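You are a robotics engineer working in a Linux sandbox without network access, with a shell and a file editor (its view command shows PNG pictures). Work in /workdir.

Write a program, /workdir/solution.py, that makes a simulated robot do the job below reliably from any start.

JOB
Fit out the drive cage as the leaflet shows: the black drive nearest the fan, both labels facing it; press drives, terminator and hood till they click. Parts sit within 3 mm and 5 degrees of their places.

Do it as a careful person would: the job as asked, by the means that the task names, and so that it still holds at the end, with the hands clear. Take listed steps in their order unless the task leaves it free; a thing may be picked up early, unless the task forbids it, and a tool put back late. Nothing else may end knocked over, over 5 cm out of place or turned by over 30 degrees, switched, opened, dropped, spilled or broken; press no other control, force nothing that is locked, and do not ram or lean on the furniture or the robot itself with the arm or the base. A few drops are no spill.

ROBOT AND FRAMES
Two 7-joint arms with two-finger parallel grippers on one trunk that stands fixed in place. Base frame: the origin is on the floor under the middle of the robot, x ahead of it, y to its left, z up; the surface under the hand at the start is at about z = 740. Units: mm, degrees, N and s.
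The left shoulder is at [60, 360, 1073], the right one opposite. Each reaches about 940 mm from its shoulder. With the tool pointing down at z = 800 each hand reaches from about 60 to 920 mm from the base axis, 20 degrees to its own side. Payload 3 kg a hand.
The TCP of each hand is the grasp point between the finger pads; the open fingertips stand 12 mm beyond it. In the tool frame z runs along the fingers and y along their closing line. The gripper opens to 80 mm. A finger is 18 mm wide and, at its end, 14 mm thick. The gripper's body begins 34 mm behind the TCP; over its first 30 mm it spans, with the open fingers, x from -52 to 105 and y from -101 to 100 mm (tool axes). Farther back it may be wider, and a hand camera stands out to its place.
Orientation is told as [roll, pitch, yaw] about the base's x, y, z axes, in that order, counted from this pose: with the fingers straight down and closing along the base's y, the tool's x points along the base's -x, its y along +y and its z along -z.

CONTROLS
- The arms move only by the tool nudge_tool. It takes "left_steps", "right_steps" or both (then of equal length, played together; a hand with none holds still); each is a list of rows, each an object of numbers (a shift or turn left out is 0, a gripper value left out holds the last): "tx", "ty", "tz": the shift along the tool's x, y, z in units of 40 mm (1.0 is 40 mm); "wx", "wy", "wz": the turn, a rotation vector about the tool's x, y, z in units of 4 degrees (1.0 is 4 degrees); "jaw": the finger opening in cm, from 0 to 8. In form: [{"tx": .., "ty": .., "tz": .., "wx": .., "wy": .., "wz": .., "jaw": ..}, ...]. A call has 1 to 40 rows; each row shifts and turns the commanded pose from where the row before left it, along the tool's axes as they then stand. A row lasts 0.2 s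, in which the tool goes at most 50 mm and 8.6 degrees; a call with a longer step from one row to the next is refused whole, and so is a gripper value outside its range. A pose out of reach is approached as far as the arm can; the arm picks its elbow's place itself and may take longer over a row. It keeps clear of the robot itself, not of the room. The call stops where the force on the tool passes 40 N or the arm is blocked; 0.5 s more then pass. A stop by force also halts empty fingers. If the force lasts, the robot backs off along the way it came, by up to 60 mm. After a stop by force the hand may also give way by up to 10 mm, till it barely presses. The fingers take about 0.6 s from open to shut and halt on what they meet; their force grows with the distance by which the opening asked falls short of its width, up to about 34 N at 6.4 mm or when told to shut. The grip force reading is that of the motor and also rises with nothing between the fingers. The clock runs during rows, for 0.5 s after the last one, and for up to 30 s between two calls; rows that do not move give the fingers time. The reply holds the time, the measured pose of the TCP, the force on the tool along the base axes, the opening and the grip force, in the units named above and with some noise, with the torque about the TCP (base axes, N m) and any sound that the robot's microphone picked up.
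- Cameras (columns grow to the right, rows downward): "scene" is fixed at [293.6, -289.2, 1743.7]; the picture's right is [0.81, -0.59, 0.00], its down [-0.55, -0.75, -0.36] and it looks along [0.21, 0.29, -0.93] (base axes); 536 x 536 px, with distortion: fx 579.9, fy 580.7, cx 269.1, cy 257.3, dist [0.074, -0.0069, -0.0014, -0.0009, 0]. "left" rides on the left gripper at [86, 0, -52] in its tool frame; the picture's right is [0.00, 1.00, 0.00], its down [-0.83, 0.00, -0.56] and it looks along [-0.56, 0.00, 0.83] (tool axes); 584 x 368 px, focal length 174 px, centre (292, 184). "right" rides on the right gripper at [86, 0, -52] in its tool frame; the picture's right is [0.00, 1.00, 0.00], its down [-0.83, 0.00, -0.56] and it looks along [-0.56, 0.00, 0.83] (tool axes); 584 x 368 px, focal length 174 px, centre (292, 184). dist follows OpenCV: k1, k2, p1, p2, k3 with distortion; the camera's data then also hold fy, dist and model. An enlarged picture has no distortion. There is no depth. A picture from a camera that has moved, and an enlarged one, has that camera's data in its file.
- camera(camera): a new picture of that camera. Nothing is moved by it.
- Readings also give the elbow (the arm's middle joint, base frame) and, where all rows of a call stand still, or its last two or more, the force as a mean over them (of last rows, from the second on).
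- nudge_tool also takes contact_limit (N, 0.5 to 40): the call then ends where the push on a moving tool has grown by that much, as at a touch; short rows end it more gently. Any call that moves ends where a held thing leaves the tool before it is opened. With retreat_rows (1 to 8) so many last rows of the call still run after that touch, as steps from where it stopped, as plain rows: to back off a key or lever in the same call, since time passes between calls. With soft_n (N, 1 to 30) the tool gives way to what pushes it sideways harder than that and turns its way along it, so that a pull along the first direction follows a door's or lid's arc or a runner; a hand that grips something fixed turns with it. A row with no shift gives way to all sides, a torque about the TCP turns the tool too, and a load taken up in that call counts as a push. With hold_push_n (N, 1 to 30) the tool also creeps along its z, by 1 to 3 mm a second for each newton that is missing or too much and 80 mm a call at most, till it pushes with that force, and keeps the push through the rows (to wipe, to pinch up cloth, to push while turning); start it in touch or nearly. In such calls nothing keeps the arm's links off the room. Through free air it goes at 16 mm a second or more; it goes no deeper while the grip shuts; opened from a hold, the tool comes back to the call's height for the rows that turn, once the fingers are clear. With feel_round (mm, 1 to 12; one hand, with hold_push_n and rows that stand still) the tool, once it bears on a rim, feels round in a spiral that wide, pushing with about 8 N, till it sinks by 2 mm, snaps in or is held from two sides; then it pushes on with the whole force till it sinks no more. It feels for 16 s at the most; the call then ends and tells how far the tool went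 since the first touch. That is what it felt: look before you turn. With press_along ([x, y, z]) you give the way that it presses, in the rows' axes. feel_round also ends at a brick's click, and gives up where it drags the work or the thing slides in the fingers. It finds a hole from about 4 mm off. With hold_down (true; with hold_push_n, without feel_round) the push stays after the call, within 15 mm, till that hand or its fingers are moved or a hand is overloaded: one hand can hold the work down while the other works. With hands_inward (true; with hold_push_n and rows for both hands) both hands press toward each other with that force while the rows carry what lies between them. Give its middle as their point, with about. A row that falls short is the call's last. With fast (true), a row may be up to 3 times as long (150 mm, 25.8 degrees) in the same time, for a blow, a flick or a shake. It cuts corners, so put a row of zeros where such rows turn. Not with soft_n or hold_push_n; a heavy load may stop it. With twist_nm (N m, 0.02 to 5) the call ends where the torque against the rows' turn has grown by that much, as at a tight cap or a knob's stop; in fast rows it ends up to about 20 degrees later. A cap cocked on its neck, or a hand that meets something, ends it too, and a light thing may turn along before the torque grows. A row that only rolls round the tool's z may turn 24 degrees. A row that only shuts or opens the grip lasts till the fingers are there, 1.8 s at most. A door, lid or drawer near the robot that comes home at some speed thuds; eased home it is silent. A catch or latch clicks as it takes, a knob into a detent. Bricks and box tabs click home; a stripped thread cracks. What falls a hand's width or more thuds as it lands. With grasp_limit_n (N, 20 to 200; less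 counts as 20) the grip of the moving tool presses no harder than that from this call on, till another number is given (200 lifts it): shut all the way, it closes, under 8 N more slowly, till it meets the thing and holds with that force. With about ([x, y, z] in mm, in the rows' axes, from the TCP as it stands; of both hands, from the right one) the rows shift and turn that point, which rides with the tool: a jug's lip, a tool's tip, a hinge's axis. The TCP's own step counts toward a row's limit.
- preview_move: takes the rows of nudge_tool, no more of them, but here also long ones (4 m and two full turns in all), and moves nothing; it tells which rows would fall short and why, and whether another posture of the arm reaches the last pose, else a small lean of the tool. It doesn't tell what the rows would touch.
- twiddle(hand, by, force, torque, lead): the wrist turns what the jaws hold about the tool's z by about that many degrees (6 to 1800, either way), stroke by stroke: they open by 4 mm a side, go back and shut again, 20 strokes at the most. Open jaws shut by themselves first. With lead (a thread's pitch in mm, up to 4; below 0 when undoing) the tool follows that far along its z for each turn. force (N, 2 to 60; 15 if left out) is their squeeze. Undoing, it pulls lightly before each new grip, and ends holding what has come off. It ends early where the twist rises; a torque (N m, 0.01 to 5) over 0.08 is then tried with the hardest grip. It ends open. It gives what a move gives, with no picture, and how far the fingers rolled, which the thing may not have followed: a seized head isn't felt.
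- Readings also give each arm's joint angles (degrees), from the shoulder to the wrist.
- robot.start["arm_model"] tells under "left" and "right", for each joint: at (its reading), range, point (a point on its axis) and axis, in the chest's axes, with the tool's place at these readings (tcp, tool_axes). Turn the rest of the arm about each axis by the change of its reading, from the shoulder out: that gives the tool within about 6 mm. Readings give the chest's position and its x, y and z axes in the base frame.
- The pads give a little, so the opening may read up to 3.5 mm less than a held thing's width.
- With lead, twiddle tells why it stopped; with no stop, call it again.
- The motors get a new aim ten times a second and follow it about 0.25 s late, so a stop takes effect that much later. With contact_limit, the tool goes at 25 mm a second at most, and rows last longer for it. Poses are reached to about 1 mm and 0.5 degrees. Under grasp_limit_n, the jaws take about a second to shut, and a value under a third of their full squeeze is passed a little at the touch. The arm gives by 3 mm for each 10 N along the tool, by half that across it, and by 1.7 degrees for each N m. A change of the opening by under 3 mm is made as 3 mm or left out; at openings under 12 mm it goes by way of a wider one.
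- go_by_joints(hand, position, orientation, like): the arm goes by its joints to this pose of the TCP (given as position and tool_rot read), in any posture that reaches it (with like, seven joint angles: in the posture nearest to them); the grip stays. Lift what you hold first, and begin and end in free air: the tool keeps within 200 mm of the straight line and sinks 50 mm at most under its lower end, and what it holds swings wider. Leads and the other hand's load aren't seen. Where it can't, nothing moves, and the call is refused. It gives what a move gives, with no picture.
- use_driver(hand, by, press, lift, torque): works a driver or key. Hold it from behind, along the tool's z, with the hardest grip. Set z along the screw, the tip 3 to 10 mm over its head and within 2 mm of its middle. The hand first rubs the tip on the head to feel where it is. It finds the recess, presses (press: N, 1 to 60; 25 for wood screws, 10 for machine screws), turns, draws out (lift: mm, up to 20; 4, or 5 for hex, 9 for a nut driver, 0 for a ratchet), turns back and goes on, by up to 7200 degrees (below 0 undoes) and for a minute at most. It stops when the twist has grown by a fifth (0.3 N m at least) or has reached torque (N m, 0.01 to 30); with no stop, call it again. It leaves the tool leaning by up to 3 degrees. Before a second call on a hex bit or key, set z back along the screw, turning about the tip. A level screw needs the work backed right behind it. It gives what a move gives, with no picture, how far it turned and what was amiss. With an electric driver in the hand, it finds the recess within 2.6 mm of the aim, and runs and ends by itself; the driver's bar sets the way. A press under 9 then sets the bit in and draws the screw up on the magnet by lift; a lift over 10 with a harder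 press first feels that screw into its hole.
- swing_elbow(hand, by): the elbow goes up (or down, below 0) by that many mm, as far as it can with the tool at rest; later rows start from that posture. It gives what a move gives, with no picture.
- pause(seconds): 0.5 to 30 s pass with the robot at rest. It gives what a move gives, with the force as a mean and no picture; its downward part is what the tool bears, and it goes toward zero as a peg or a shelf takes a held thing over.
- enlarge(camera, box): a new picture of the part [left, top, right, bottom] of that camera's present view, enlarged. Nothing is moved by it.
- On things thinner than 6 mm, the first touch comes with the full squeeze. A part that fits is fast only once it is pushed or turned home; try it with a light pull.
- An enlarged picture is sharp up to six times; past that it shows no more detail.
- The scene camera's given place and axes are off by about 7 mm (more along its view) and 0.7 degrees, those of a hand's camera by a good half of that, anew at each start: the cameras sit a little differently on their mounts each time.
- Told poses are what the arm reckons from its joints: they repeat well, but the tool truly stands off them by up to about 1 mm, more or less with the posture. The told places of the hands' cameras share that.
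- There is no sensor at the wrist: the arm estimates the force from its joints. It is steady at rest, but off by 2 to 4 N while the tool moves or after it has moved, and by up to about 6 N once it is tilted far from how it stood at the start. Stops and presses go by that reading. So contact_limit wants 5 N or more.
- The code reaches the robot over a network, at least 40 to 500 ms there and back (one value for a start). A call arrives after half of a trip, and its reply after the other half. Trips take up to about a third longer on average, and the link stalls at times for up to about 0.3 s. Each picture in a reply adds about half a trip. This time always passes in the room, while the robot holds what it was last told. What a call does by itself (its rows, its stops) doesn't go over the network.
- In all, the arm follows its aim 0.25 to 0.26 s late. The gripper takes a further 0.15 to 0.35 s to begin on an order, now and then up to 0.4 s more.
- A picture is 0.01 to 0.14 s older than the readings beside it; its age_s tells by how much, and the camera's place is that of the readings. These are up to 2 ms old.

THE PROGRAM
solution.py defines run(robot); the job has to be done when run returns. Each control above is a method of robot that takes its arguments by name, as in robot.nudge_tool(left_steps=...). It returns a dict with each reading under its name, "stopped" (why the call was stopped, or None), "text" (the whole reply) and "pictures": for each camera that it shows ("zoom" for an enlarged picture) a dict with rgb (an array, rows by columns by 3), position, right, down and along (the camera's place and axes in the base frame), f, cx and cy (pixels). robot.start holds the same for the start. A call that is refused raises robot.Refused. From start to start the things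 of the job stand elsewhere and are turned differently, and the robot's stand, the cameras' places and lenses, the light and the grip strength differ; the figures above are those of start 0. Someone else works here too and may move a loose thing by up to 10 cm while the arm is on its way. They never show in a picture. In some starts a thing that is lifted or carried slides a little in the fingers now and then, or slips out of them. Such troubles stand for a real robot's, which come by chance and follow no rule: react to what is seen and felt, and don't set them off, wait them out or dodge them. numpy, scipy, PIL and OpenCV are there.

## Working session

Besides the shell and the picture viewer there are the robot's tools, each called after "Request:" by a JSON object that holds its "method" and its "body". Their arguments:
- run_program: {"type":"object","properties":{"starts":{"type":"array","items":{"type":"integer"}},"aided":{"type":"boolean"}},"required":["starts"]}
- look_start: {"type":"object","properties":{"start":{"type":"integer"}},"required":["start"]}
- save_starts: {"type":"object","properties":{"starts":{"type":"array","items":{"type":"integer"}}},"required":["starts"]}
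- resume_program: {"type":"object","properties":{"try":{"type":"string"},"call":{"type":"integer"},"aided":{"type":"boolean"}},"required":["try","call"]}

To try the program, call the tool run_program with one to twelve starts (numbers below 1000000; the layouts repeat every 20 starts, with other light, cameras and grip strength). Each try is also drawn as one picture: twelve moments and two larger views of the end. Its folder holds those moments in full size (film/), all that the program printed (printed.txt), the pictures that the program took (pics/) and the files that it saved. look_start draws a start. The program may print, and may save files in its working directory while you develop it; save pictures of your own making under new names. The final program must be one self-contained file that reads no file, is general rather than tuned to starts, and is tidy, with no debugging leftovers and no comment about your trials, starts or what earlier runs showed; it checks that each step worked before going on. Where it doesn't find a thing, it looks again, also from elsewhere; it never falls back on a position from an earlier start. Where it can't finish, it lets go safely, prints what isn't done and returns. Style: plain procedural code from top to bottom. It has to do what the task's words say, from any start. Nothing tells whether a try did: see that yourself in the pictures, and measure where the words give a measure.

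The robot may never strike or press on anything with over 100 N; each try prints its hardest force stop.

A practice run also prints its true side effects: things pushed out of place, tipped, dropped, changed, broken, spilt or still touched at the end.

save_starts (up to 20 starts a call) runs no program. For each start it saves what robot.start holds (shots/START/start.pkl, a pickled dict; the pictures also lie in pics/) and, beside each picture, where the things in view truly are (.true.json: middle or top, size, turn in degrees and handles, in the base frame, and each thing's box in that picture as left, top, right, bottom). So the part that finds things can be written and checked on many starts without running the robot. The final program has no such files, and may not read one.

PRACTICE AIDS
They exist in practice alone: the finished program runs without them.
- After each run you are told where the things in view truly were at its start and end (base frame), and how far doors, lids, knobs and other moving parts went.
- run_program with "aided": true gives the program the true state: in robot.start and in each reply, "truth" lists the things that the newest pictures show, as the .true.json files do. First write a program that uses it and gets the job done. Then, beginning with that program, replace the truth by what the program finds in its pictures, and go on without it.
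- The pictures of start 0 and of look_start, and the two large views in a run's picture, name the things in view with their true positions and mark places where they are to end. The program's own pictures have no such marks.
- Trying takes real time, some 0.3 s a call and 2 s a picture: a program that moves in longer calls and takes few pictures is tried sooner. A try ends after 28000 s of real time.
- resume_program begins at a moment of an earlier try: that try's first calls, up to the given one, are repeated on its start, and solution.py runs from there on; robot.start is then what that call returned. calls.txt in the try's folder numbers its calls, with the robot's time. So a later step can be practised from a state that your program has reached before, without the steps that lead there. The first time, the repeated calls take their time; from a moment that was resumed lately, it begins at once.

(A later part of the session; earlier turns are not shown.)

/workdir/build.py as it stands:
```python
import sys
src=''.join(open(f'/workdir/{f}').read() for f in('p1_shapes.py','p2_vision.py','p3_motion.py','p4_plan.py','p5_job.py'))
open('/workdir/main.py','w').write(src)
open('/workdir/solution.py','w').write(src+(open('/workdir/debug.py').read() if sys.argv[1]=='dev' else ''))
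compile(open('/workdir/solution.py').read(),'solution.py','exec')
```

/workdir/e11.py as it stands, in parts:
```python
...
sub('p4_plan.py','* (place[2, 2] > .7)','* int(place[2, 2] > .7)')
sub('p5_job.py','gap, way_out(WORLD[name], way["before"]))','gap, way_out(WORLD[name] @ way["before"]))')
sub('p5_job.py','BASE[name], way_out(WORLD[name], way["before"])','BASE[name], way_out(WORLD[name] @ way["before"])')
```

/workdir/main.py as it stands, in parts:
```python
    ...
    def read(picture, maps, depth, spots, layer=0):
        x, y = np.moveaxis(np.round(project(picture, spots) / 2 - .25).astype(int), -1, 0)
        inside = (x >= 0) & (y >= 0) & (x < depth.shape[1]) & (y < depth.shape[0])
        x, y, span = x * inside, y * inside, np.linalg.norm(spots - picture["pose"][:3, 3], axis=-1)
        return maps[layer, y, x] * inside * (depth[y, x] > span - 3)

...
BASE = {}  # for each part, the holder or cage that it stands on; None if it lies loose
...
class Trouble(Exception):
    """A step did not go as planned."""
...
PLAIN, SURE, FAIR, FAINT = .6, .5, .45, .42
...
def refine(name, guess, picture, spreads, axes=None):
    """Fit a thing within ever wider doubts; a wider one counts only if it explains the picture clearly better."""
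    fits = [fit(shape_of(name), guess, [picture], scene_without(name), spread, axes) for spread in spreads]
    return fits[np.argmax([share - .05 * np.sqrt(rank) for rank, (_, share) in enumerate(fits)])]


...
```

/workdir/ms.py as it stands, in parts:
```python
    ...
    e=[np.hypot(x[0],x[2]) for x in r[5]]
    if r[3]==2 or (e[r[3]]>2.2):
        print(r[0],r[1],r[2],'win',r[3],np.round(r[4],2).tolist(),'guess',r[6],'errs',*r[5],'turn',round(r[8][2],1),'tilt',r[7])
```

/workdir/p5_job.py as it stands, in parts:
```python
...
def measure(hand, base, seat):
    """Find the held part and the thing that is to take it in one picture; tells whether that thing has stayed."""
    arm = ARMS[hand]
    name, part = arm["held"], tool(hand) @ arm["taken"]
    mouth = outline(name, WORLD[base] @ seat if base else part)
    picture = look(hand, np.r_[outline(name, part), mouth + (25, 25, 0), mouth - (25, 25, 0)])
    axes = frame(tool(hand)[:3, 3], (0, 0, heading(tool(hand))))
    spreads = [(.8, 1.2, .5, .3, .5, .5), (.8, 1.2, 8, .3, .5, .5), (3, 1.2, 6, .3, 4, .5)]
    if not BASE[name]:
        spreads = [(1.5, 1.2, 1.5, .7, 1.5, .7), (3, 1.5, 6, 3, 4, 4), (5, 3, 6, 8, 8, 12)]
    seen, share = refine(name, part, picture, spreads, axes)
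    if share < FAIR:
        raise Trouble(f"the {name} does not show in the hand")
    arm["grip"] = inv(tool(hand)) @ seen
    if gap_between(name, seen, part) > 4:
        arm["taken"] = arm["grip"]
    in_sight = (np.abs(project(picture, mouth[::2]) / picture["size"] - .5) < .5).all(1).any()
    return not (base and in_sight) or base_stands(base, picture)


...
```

```bash
cd /workdir && sed 's/abs(g\[0\]\[.spread.\]\[0\]-.8)<.01/abs(g[0]["spread"][0]-1.5)<.01/; s/ms.pkl/ms_l.pkl/; s/if r\[3\]==2 or (e\[r\[3\]\]>2.2)/if r[3]>0/' ms.py > ms3.py && OMP_NUM_THREADS=1 python3 ms3.py | cut -c1-190 | head -50; sed -n 200,511p p4_plan.py
```

```text
196
033_start116 76 rail win 2 [0.11, 0.32, 0.62] guess [-0.1 20.3  0.4] errs [-1.1 18.6 -0. ] [-5.   4.5 -0.2] [ 9.4 -7.6 16.1] turn 6.7 tilt 90
033_start117 98 rail win 2 [0.87, 0.91, 0.94] guess [0.6 2.3 8. ] errs [-2.5  0.6  0.4] [ 0.7  0.3 -2.1] [ 0.7 -0.  -2.2] turn 5.1 tilt 84
033_start120 103 rail win 2 [0.74, 0.79, 0.83] guess [ 1.1 -0.6  0.2] errs [-1.9  0.3 -0.3] [-0.7  0.4  0.3] [-0.3  0.4  0.5] turn -0.0 tilt 4
033_start120 106 rail win 2 [0.71, 0.76, 0.78] guess [-2.3 -0.3 -0.8] errs [-2.5 -0.  -0.6] [-1.8  0.2 -0.4] [-1.3  0.2 -0.2] turn 0.2 tilt 0
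033_start120 110 rail win 1 [0.7, 0.76, 0.78] guess [-1.5  0.8  0.1] errs [-1.9  0.5  0.2] [-0.7  0.7  0.8] [-0.1  0.8  0.9] turn 0.2 tilt 0
033_start120 114 rail win 1 [0.68, 0.74, 0.76] guess [-1.5  0.4  0.1] errs [-1.8  0.3 -0.1] [-1.   0.4  0.3] [-0.4  0.5  0.6] turn 0.4 tilt 0
033_start120 118 rail win 1 [0.68, 0.78, 0.77] guess [-2.   0.5 -0.4] errs [-2.6  0.2 -0.2] [-1.4  0.4  0.3] [-1.   0.5  0.5] turn -0.0 tilt 0
033_start120 122 rail win 1 [0.69, 0.75, 0.76] guess [-1.9  0.6  0.1] errs [-2.3  0.6  0.2] [-1.5  0.7  0.6] [-1.   0.8  0.9] turn -0.0 tilt 0
033_start120 126 rail win 1 [0.69, 0.74, 0.76] guess [-1.4  0.  -0.3] errs [-2.  -0.2 -0.7] [-0.8  0.1 -0.2] [-0.3  0.2 -0. ] turn -0.3 tilt 0
033_start120 130 rail win 2 [0.71, 0.76, 0.79] guess [-1.5  1.  -0.1] errs [-2.1  0.3 -0.3] [-1.2  0.6  0.1] [-0.5  0.7  0.5] turn 0.7 tilt 1
033_start120 137 rail win 2 [0.6, 0.66, 0.7] guess [ 0.2  0.3 -0.8] errs [ 0.6 -0.1 -0.9] [ 0.3 -0.1 -0.1] [ 0.  -0.2  0.9] turn 1.4 tilt 94
046_start167 172 terminator win 1 [0.72, 0.78, 0.75] guess [-0.3 -0.7  0.1] errs [ 0.  -1.   0.9] [ 2.2 -0.8  0.7] [ 0.8 -0.8  0.8] turn -1.6 tilt 5
046_start169 37 rail win 1 [0.41, 0.7, 0.71] guess [-0.  -0.2 -4.6] errs [-0.1 -0.4 -4.3] [-0.2 -0.5  0.7] [-0.2 -0.5  0.7] turn 0.5 tilt 0
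046_start169 157 terminator win 1 [0.73, 0.84, 0.78] guess [-0.9 -0.6 -1.6] errs [-1.4 -0.  -2.1] [ 0.2 -0.1  1.5] [ 0.3 -0.1  0.9] turn -7.6 tilt 1
046_start169 177 terminator win 1 [0.75, 0.82, 0.58] guess [ 0.6 -0.4  0.8] errs [ 0.5 -1.3 -3.1] [ 0.5 -0.7 -0.3] [-0.2 -4.2 -1.8] turn 1.6 tilt 7
046_start169 193 terminator win 1 [0.67, 0.75, 0.72] guess [-1.   1.1  3.9] errs [-0.8 -0.9  1.9] [-0.3 -0.6  1.3] [ 0.1  2.  -4.8] turn 1.5 tilt 6
046_start169 205 terminator win 1 [0.77, 0.82, 0.63] guess [-0.6  0.2  3.8] errs [ 0.  -0.7  0.5] [ 0.3 -0.8  0.3] [-1.2  0.1  1.3] turn 4.3 tilt 6
046_start169 209 terminator win 1 [0.75, 0.87, 0.8] guess [-0.8  0.8  3.1] errs [-0.1 -1.   1.1] [ 0.1 -0.1 -0.1] [ 0.4  0.8 -3.4] turn 1.3 tilt 6
046_start169 213 terminator win 1 [0.7, 0.82, 0.84] guess [-0.6  0.7  3.4] errs [ 0.3 -0.7  0.8] [-0.2 -0.6  0.7] [ 0.2 -0.2  0. ] turn -0.2 tilt 6
046_start169 225 terminator win 1 [0.57, 0.82, 0.84] guess [-1.8 -1.   6.3] errs [-1.8 -0.   4.6] [-1.1 -0.3  1.1] [-1.2 -0.   1.1] turn -3.8 tilt 2
046_start171 45 rail win 1 [0.53, 0.77, 0.77] guess [-3.5  0.6 -3.6] errs [-1.3  1.6 -1.5] [-1.3  0.9  0.2] [-1.3  0.9  0.2] turn 4.4 tilt 85
046_start171 137 hood win 2 [0.45, 0.62, 0.75] guess [-1.4  1.4 12.5] errs [1.  0.7 9.5] [-0.1  0.   1.2] [-1.6 -0.2 -0.6] turn -19.3 tilt 110
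        for seat in HINTS.get(name, ())[1:]:
            if (np.abs(outline(name, pose) - outline(name, seat)) < (3, 3, 15)).all():
                amiss = 0
        results.append((pose, share * min(np.sqrt(shown[-1] * shown[-2:][0]) / .06, 1) - amiss))
    return sorted(results, key=lambda result: -result[1])


def resting(name, angles, picture, around, count):
    """Likely poses of a part that rests on the table or a plate, turned by these angles from upright."""
    rest = frame(angles=angles) @ frame(-middle_of(shape_of(name)))
    shape = joined([(shape_of(name), rest)])
    poses = (pose @ rest for pose in search(shape, TABLE + 6 - shape["low"][2], picture, around, 200, 12 * count))
    poses = (pose for pose in poses if cuts(name, pose) < 4 and in_view(name, pose, picture))
    return list(itertools.islice(poses, count))


def view(target, half, span, yaw, pitch):
    """A picture of the room round a target, from the hand on its side."""
    hand = "left" if target[1] > WORLD["cage"][1, 3] else "right"
    travel(hand, viewpoint(hand, target, span, yaw, pitch), 80)
    return look(hand, target + np.multiply(half, list(itertools.product((-1, 1), repeat=3))))


def lookalikes(shape):
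    """The half and quarter turns of a shape about the middle of its main body."""
    body = shape["points"][np.abs(shape["points"][:, 0]) > .9 * shape["high"][0]]
    middle = (body.min(0) + body.max(0)) / 2
    return [frame(middle, turn) @ frame(-middle) for turn in ((0, 0, 0), (0, 90, 0), (0, -90, 0), *180 * np.eye(3))]


def inspect(name, pose):
    """Look closely, from three sides, at where a part seems to lie; tells whether it does, and notes its pose."""
    shape, box = shape_of(name), outline(name, pose)
    pictures = [view(box.mean(0), np.ptp(box, axis=0) / 2 + 10, 250, *side) for side in ((0, 20), (-75, -5), (75, -5))]
    pose = ranked(name, [pose] + locate(shape, pictures, scene_without(name), box.mean(0), 50, 2), pictures, 4)[0][0]
    pose, rating = ranked(name, [pose @ turn for turn in lookalikes(shape)], pictures, 2.5)[0]
    if rating > FAINT:
        WORLD[name], HINTS[name] = pose, []
    return rating > FAINT


def last_seen(name):
    return (HINTS.get(name) or [WORLD[name]])[0]


def seek(name):
    """Search for a part round its last place, or below where it slipped out, from more and more sides."""
    hints, pictures, tried = [*HINTS.get(name, ()), WORLD[name]], [], []
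    spot = np.r_[hints[0][:2, 3], TABLE + 30]
    for standpoints in ([(0, 0, 0)], [(0, -65, 0), (0, 65, 0)], [(200, 0, 10), (-200, 0, 10), (0, 0, 35)]):
        for aside, yaw, pitch in standpoints:
            pictures.append(view(spot + (0, aside, 0), (200, 200, 30), 400, yaw, pitch))
        guesses = hints + resting(name, (0, 0, 0), pictures[-1], spot, 8)
        if len(pictures) > 1:
            guesses += locate(shape_of(name), pictures, scene_without(name), spot, 400, 5)
            for angles in ((90, 0, 0), (-90, 0, 0), (0, 90, 0), (0, -90, 0)):
                guesses += resting(name, angles, pictures[-3], spot, 2)
        for pose, rating in ranked(name, guesses, pictures, 4.5)[:len(standpoints)]:
            middle = outline(name, pose).mean(0)
            if rating > (.3 if len(pictures) > 1 else SURE) and all(np.linalg.norm(middle - old) > 12 for old in tried):
                if inspect(name, pose):
                    return
                tried.append(middle)
    raise Trouble(f"the {name} was not found")


# ------------------------------------------------------------------------------------------- planning

# The usual ways to take each kind of part: the middle of its top, how far below that the fingertips may reach,
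# and for each way the yaw of the hand, the width between the pads and a penalty.
HANDLES = {
    "rail": ((-2, 0, 146), 17, ((90, 4, 0), (0, 26.8, 2))),
    "silver drive": ((0, 0, 147), 18, ((0, 26, 0),)),
    "black drive": ((0, 0, 147), 18, ((0, 26, 0),)),
    "fan": ((0, 0, 102), 19, ((90, 29.4, 0),)),
    "filter": ((0, 0, 102), 19, ((90, 29.6, 0),)),
    "terminator": ((0, 0, 30), 22, ((0, 47.4, 0), (90, 16, 0))),
    "hood": ((0, 0, 54), 17, ((0, 11.7, 0), (90, 56.7, 1))),
}
LEDGES = {"fan": [frame((55, y, 9.6)) for y in (-13, -75)],  # where the rail holder can keep a part for the other hand
          "terminator": [frame((x, -50.3, 33.4), (0, 0, yaw)) for x in (52, 66) for yaw in (90, -90)]}
PLAY = 12  # how much wider than a part the fingers stand beside it
PAD = np.array(list(itertools.product(np.linspace(-6.5, 6.5, 4), [0], np.linspace(-3.5, 9.5, 4))))  # its safe middle
WHOLE_PAD = np.array(list(itertools.product(np.linspace(-10, 10, 7), [0], np.linspace(-10, 15, 8))))

# A hold is a way to take a part: the tool's pose on the part as the fingers shut, and once the part has turned to
# lie flat between the pads; the opening before and the width after; how much deeper the fingers may feel; a penalty.
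HOLD = np.dtype([("before", float, (4, 4)), ("after", float, (4, 4)), ("opening", int), ("width", float),
                 ("deeper", float), ("penalty", float)])


def usual_holds(name):
    top, depth, ways = HANDLES[kind(name)]
    holds = []
    for (yaw, width, penalty), flip, pitch in itertools.product(ways, (0, 180), range(-40, 16, 5)):
        lean = np.radians(abs(pitch))
        pose = frame(np.add(top, (0, 0, 12 * np.cos(lean) + 9 * np.sin(lean) - depth)), (0, pitch, yaw + flip)) @ DOWN
        holds.append((pose, pose, round(width + PLAY), width, 0, penalty + (max(pitch, 0) / 14) ** 2))
    return np.array(holds, HOLD)


def faces_between(shape, axes, points):
    """Where lines through the points, along one of the shape's axes, first and last meet it within the jaws' reach."""
    points, reach = points[:, :, None], 33 * axes[:, None, None]
    met = ((points + reach > shape["lows"]) & (points - reach < shape["highs"])).all(3)
    return (np.where(met, (axes @ shape["lows"].T)[:, None], 1e3).min(2),
            np.where(met, (axes @ shape["highs"].T)[:, None], -1e3).max(2))


def chance_holds(name, place, count=20000):
    """Holds for a part that has fallen, drawn by lot: from any side, on any two opposite faces, square or askew."""
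    shape, holds = shape_of(name), np.zeros(count, HOLD)
    closing = np.r_[np.eye(3), -np.eye(3)][LOT.integers(6, size=count)]
    along = unit(np.cross(closing, LOT.normal(size=(count, 3))))
    at = middle_of(shape) + ((shape["high"] - shape["low"]) / 2 + 10) * (2 * LOT.beta(.7, .7, (count, 3)) - 1)
    skew = LOT.uniform(-1, 1, (count, 3)) * (20, 0, 32) * (LOT.random((count, 3)) < .5)
    holds["after"], holds["deeper"] = np.eye(4), 3
    holds["after"][:, :3] = np.stack([np.cross(closing, along), closing, along, at], 2)
    holds["before"] = holds["after"]
    holds["before"][:, :3, :3] = holds["after"][:, :3, :3] @ Rotation.from_rotvec(skew, degrees=True).as_matrix()
    holds["penalty"] = 2 + ((skew / 12) ** 2).sum(1) + np.linalg.norm(at - middle_of(shape), axis=1) / 50
    holds["opening"] = PLAY + .6 * np.linalg.norm(skew, axis=1)
    return roomy(name, place, centred(shape, holds[np.isfinite(leaning(place @ holds["before"]))]))


def centred(shape, holds):
    """The holds at which both pads find a face, each shifted to midway between these faces and rated by them."""
    axes = np.abs(holds["after"][:, :3, 1])
    first, last = faces_between(shape, axes, carry(holds["after"], WHOLE_PAD))
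    width, middle = last.max(1) - first.min(1), (last.max(1) + first.min(1)) / 2
    for pose in ("before", "after"):
        holds[pose][:, :3, 3] += axes * (middle[:, None] - holds[pose][:, :3, 3])
    holds["width"], holds["opening"] = width, 2 * np.round((width + holds["opening"]) / 2)
    aside = (holds["before"] - holds["after"])[:, None, :3, 1] * width[:, None, None] / 2
    ends = [faces_between(shape, axes, carry(holds["before"], PAD) + side * aside) for side in (-1, 1)]
    touch = np.min([(np.abs(last - first - width[:, None]) < 1).sum(1) for first, last in ends], 0)
    foot = inv(holds["after"] @ ARMS["left"]["camera"])[:, :3, 3]
    heft = max((shape["highs"] - shape["lows"]).prod(1).sum() / 1e5, 1)
    holds["penalty"] += 6 * heft / np.sqrt(np.maximum(touch, 1)) + 3 * (np.abs(foot[:, 1]) > .85 * foot[:, 2])
    return holds[(touch > 0) & (width > 2.5) & (holds["opening"] <= 80)]


def roomy(name, place, holds):
    """A quick sieve: the holds at which neither the shutting fingers nor the palm plainly run into something."""
    corners = np.array([(x, y, 13) for x in (-10, 10) for y in (-15, -.01, .01, 15)])
    tips = carry(holds["before"], corners + holds["opening"][:, None, None] * np.sign(corners) * (0, .5, 0))
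    free = carry(place, tips)[..., 2].min(1) > TABLE
    for shape, pose in [(shape_of(name), place)] + scene_without(name):
        points = carry(inv(place) @ pose, shape["points"])
        gaps = distance(shape_of(name), points)
        if gaps.min() < 110:
            some = points[LOT.choice(len(points), 400, p=unit((gaps + 15) ** -1) ** 2)]
            x, y, z = np.moveaxis(carry(inv(holds["before"][free]), some), 2, 0)
            beside = np.abs(y) - holds["opening"][free, None] / 2
            palm = (np.abs(x) < 28) & (np.abs(y) < 105) & (z < -32)
            fingers = ((np.abs(x) < 9.5) & (z < 12.5) & (beside < np.clip(9.5 - .8 * z, 15, 29.5))
                       & (beside > (0 if pose is place else -PLAY / 2)))
            inside = distance(shape, carry(inv(pose) @ place, tips[free].reshape(-1, 3))).reshape(-1, 8) < 0
            free[free] = ~((palm | fingers).any(1) | inside.any(1))
    return holds[free]


def leaning(poses):
    lean = np.degrees(np.arccos(np.clip(-poses[:, 2, 2], -1, 1)))
    return np.where(lean < 66, lean / 30 + (lean / 35) ** 2, np.inf)


def strain(hand, poses):
    """How awkward each pose is for the arm; infinite where the arm cannot take it."""
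    side, (_, wrist, span, (roll, bend, turn)) = ARMS[hand]["side"], posture(hand, poses)
    x, y, _ = (poses[:, :3, 3] - ARMS[hand]["shoulder"]).T
    upright = wrap(45 + side * (heading(poses @ DOWN) - np.degrees(np.arctan2(y, x))))
    spare = 164 - np.maximum(abs(upright), abs(upright + wrap(turn + 45 - upright)))
    apart = np.minimum(side * poses[:, 1, 3], side * wrist[:, 1]) - side * parking(OTHER[hand])[1, 3]
    nearest = np.minimum(span, np.linalg.norm(wrist - ARMS[OTHER[hand]]["shoulder"], axis=1))
    able = (nearest > 300) & (span < 706) & (spare > 14) & (apart > 260) & (roll < 95) & (bend > 8)
    excess = np.maximum([(span - 660) / 30, (45 - spare) / 20, (roll - bend) / 25], 0)
    return np.where(able, (excess ** 2).sum(0), np.inf)


def effort(hand, name, place, tools):
    """How awkward it is to hold a part at a place, and above it, with the tool at each of these poses on it."""
    high = raised(place, ceiling() - outline(name, place)[:, 2].min())
    return leaning(place @ tools) + np.maximum(strain(hand, place @ tools), strain(hand, high @ tools))


def way_out(pose):
    """The steepest direction in which open fingers can leave what lies between them."""
    return unit((0, 0, 1) - pose[:3, 1] * pose[2, 1])


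def is_free(hand, name, place, on_part, opening, way=(0, 10, 25)):
    """Whether the open hand has room round a part at this place, and at these distances on its way there."""
    poses = (raised(place @ on_part, by, way_out(place @ on_part)) for by in way)
    return all(clearance(hand, pose, opening, WORLD | {name: place}) > 1.2 for pose in poses)


def room_round(name, pose):
    """The least gap between a part at this pose and the other things."""
    shape = shape_of(name)
    return min(min(distance(other, carry(inv(place) @ pose, shape["points"][::3])).min(),
                   distance(shape, carry(inv(pose) @ place, other["points"][::2])).min())
               for other, place in scene_without(name))


def way_up(name, way):
    """The direction in which to lift a part: straight up, unless a loose part comes clearer at a slant."""
    place, others = WORLD[name], besides(name)

    def room(up):
        path = [raised(place, by, up) for by in (2, 4, 7, 12, 25, 45)]
        return sum(min(room_round(name, pose), clearance(way["hand"], pose @ way["after"], way["opening"], others), 1)
                   for pose in path + [raised(path[-1], 30), raised(path[-1], 80)])

    slants = [frame(angles=(0, tilt, yaw))[:3, 2] for tilt in (15, 35, 70) for yaw in range(0, 360, 45)]
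    slants += [place[:3, 2]] * int(place[2, 2] > .7)
    return max([np.array([0, 0, 1.])] + ([] if BASE[name] else slants), key=room)


def plans(name, start, goals, fallen=False):
    """For each goal to which one hand can bring a part, the easiest way to do so; the easiest goals come first."""
    holds = usual_holds(name)
    for _ in range(40 * fallen):
        if len(holds) < 1500:
            holds = np.r_[holds, chance_holds(name, start)]
    costs = np.array([[effort(hand, name, goal, holds["after"]) for goal in goals] for hand in ARMS])
    costs += [[effort(hand, name, start, holds["before"]) + holds["penalty"]] for hand in ARMS]
    # On the bare table the fingers may land a little before the part does.
    places = [raised(goal, 7 * (outline(name, goal)[:, 2].min() < TABLE + 1)) for goal in goals]
    for _ in range(600):
        side, goal, index = np.unravel_index(costs.argmin(), costs.shape)
        hand, hold = list(ARMS)[side], holds[index]
        if costs.min() == np.inf:
            return
        if not (is_free(hand, name, start, hold["before"], hold["opening"], (0, 10, 25, 45, 70))
                and clearance(hand, start @ hold["before"], round(hold["width"]), besides(name)) > .5):
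            costs[side, :, index] = np.inf
        elif not is_free(hand, name, places[goal], hold["after"], round(hold["width"] + PLAY)):
            costs[side, goal, index] = np.inf
        else:
            yield dict(zip(HOLD.names, hold), hand=hand, goal=goal, cost=costs.min())
            costs[:, goal] = np.inf


def cost_of(name, start, goal):
    return next(plans(name, start, [goal]), dict(cost=100))["cost"]


def pockets(name):
    """The free pockets and ledges of the holders that can take a part, each as the holder and a seat on it."""
    own = [(holder, pose) for holder, stock in STOCK.items() for other, seat in stock.items()
           for pose in (seat, seat @ HALF_TURN) if kind(other) == kind(name)]
    spots = own + [("rail holder", seat) for seat in LEDGES.get(name, ())]
    return [(holder, seat) for holder, seat in spots if cuts(name, WORLD[holder] @ seat) < 4]


def work_area():
    """The lowest and the highest x and y of the part of the table that both hands may use."""
    return (NOW["back"] - 310, NOW["wall"] + 120), (NOW["back"] - 90, WORLD["rail holder"][1, 3] + 290)


def clearings(name, rests, room):
    """Places on the bare table, with this much room, for a part that is turned from upright by one of these angles."""
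    spots = []
    for (x, y), angles in zip(LOT.uniform(*work_area(), (1000, 2)), itertools.cycle(rests)):
        pose = frame((x, y, 0), (0, 0, LOT.uniform(0, 360))) @ frame(angles=angles) @ frame(-middle_of(shape_of(name)))
        pose = raised(pose, TABLE - outline(name, pose)[:, 2].min())
        points = carry(pose, shape_of(name)["points"][::5])
        if all(distance(shape, carry(inv(place), points)).min() > room for shape, place in scene_without(name)):
            spots.append((None, pose))
    return spots[:80]


def route(name, start, goal, stages):
    """The cost of an easy way to a goal, with at most one stop of each stage, the last stage first; its first leg."""
    for way in plans(name, start, [pose_of(goal[0]) @ goal[1]]):
        return way["cost"], way, goal
    for stage, fallen in [(0, False)] * bool(stages) + [(stage, True) for stage in range(len(stages))]:
        stops, options = stages[stage], []
        places = [pose_of(base) @ seat for base, seat in stops]
        for way in itertools.islice(plans(name, start, places, fallen), 15 if stops else 0):
            cost = way["cost"] + route(name, places[way["goal"]], goal, stages[:stage])[0]
            if cost < np.inf:
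                options.append((cost, way, stops[way["goal"]]))
            if len(options) == 5:
                break
        if options:
            return min(options, key=lambda option: option[0])
    return np.inf, None, None


def drags(name):
    """Ways to draw one end of a part to more room: the hand, its pose with the fingertips on that end, the shift."""
    place, shape = WORLD[name], shape_of(name)
    middle, handle = carry(place, [middle_of(shape), HANDLES[kind(name)][0]])
    points, _, normals = skin(shape)
    starts = LOT.choice(carry(place, points + middle_of(shape))[normals @ place[2, :3] > .5], 5000)
    shifts = np.c_[np.clip(starts[:, :2] + LOT.normal(0, 70, (5000, 2)), *work_area()), starts[:, 2]] - starts
    above = starts + shifts + (0, 0, 60)
    room = np.min([distance(other, carry(inv(pose), above)) for other, pose in scene_without(name)], 0)
    costs = np.linalg.norm(shifts, axis=1) / 6 + np.linalg.norm(starts - handle, axis=1) / 2 - np.minimum(room, 160)
    for start, shift in zip(starts[costs.argsort()], shifts[costs.argsort()]):
        leads = unit(start - middle) @ unit(shift) > .2 and 45 < np.linalg.norm(shift) < 200
        if leads and all(cuts(name, frame(shift * part + (0, 0, 4)) @ place) < 10 for part in (.2, .4, .6)):
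            steps = [*np.outer(np.linspace(0, 1, 6), shift), (0, 0, 50)]
            for lean, hand in itertools.product(range(36), ARMS):
                tips = frame(start + (0, 0, lean / 4), LOT.uniform(-1, 1, 3) * (lean, lean, 180)) @ DOWN
                pose = tips @ frame((0, 0, -12))
                path = np.array([frame(step) @ pose for step in steps] + [aloft(pose)])
                if (strain(hand, path).max() < 3 and clearance(hand, raised(pose, 10), 0, WORLD) > 1.2
                        and all(clearance(hand, at, 0, besides(name)) > 1.2 for at in path)):
                    yield hand, pose, shift
```

```bash
cd /workdir && python3 - <<'E'
s=open('p5_job.py').read()
old=s[s.index("    spreads = [(.8, 1.2, .5, .3, .5, .5), (.8, 1.2, 8"):s.index("    if share < FAIR:\n        raise Trouble(f\"the {name} does not show")]
new='''    seen, share = refine(name, part, picture, [(.8, 1.2, .5, .3, .5, .5), (.8, 1.2, 8, .3, .5, .5)], axes)
    if share < FAIR or not BASE[name]:  # it has not merely slid down, but may also have turned in the fingers
        spreads = [(1.5, 1.2, 1.5, .7, 1.5, .7), (3, 1.5, 6, 3, 4, 4), (5, 3, 6, 8, 8, 12)]
        seen, share = refine(name, part, picture, spreads, axes)
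'''
open('p5_job.py','w').write(s.replace(old,new))
E
sed -n '/^def measure/,/^def has_room/p' p5_job.py; for d in runs/038_* runs/047_*; do echo "$d: $(grep -v '^$' $d/printed.txt | tr '\n' '|' | cut -c1-330)"; done; for d in runs/037_* runs/045_* runs/048_*; do echo "$d: $(grep 'PRINT Trouble' $d/log.txt | sed 's/.*Trouble: //' | tr '\n' '|' | cut -c1-300)"; done
```

```text
def measure(hand, base, seat):
    """Find the held part and the thing that is to take it in one picture; tells whether that thing has stayed."""
    arm = ARMS[hand]
    name, part = arm["held"], tool(hand) @ arm["taken"]
    mouth = outline(name, WORLD[base] @ seat if base else part)
    picture = look(hand, np.r_[outline(name, part), mouth + (25, 25, 0), mouth - (25, 25, 0)])
    axes = frame(tool(hand)[:3, 3], (0, 0, heading(tool(hand))))
    seen, share = refine(name, part, picture, [(.8, 1.2, .5, .3, .5, .5), (.8, 1.2, 8, .3, .5, .5)], axes)
    if share < FAIR or not BASE[name]:  # it has not merely slid down, but may also have turned in the fingers
        spreads = [(1.5, 1.2, 1.5, .7, 1.5, .7), (3, 1.5, 6, 3, 4, 4), (5, 3, 6, 8, 8, 12)]
        seen, share = refine(name, part, picture, spreads, axes)
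    if share < FAIR:
        raise Trouble(f"the {name} does not show in the hand")
    arm["grip"] = inv(tool(hand)) @ seen
    if gap_between(name, seen, part) > 4:
        arm["taken"] = arm["grip"]
    in_sight = (np.abs(project(picture, mouth[::2]) / picture["size"] - .5) < .5).all(1).any()
    return not (base and in_sight) or base_stands(base, picture)


def has_room(hand, pose):
runs/038_start216: The cage is fitted out.|
runs/038_start217: The cage is fitted out.|
runs/038_start218: The cage is fitted out.|
runs/038_start219: The cage is fitted out.|
runs/038_start220: Trouble: the black drive slipped out of the fingers.|Trouble: the right hand met something on its way down.|Trouble: the right arm did not arrive (stopped in row 1 (right hand): the arm was blocked; the commanded pose is now the measured one).|Not done: black drive, fan, filter, terminator, hood.|
runs/038_start221: The cage is fitted out.|
runs/038_start222: The cage is fitted out.|
runs/038_start223: The cage is fitted out.|
runs/038_start224: The cage is fitted out.|
runs/038_start225: The cage is fitted out.|
runs/038_start226: The cage is fitted out.|
runs/038_start227: Trouble: the fan slipped out of the fingers.|The cage is fitted out.|
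runs/047_start228: The cage is fitted out.|
runs/047_start229: Trouble: the rail 2 slipped out of the fingers.|Trouble: the hood is not where it was.|The cage is fitted out.|
runs/047_start230: The cage is fitted out.|
runs/047_start231: Trouble: the terminator slipped out of the fingers.|Trouble: the terminator slipped out of the fingers.|The cage is fitted out.|
runs/047_start232: The cage is fitted out.|
runs/047_start233: The cage is fitted out.|
runs/047_start234: The cage is fitted out.|
runs/047_start235: Trouble: the filter slipped out of the fingers.|The cage is fitted out.|
runs/047_start236: Trouble: the terminator slipped out of the fingers.|Trouble: the terminator slipped out of the fingers.|Trouble: the terminator is not where it was.|The cage is fitted out.|
runs/047_start237: The cage is fitted out.|
runs/047_start238: Trouble: the rail 3 slipped out of the fingers.|The cage is fitted out.|
runs/047_start239: Trouble: the rail 3 does not go home.|Trouble: the rail 4 slipped out of the fingers.|Trouble: the fingers met something beside the rail 4.|Trouble: the fan slipped out of the fingers.|Trouble: the hood slipped out of the fingers.|The cage is fitted out.|
runs/037_start124: 
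runs/037_start125: 
runs/037_start126: the hood is not where it was.|
runs/037_start127: 
runs/037_start128: 
runs/037_start129: the rail 4 slipped out of the fingers.|the fingers missed the rail 4.|the hood is not where it was.|the hood slipped out of the fingers.|
runs/037_start130: 
runs/037_start131: the hood is not where it was.|
runs/037_start132: 
runs/037_start133: 
runs/037_start134: 
runs/037_start135: the hood slipped out of the fingers.|
runs/045_start152: 
runs/045_start153: 
runs/045_start154: 
runs/045_start155: 
runs/045_start156: 
runs/045_start157: 
runs/045_start158: the rail 2 slipped out of the fingers.|
runs/045_start159: the rail 2 slipped out of the fingers.|
runs/045_start160: 
runs/045_start161: 
runs/045_start162: 
runs/045_start163: 
runs/048_start231: 
runs/048_start236: 
runs/048_start238: 
runs/048_start239: the rail 2 slipped out of the fingers.|the rail 3 does not go home.|the rail 3 does not go home.|
```

```bash
cd /workdir && ls DROPS ONLY RESUME 2>&1 | head -3; python3 build.py dev && ls runs/047_start238 runs/047_start238/film
```

```text
ls: cannot access 'DROPS': No such file or directory
ls: cannot access 'ONLY': No such file or directory
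ls: cannot access 'RESUME': No such file or directory
runs/047_start238:
calls.txt
film
film.png
pics
printed.txt
solution.py

runs/047_start238/film:
00_0s.png
01_38s.png
02_78s.png
03_102s.png
04_145s.png
05_215s.png
06_327s.png
07_459s.png
08_640s.png
09_754s.png
10_882s.png
11_983s.png
```

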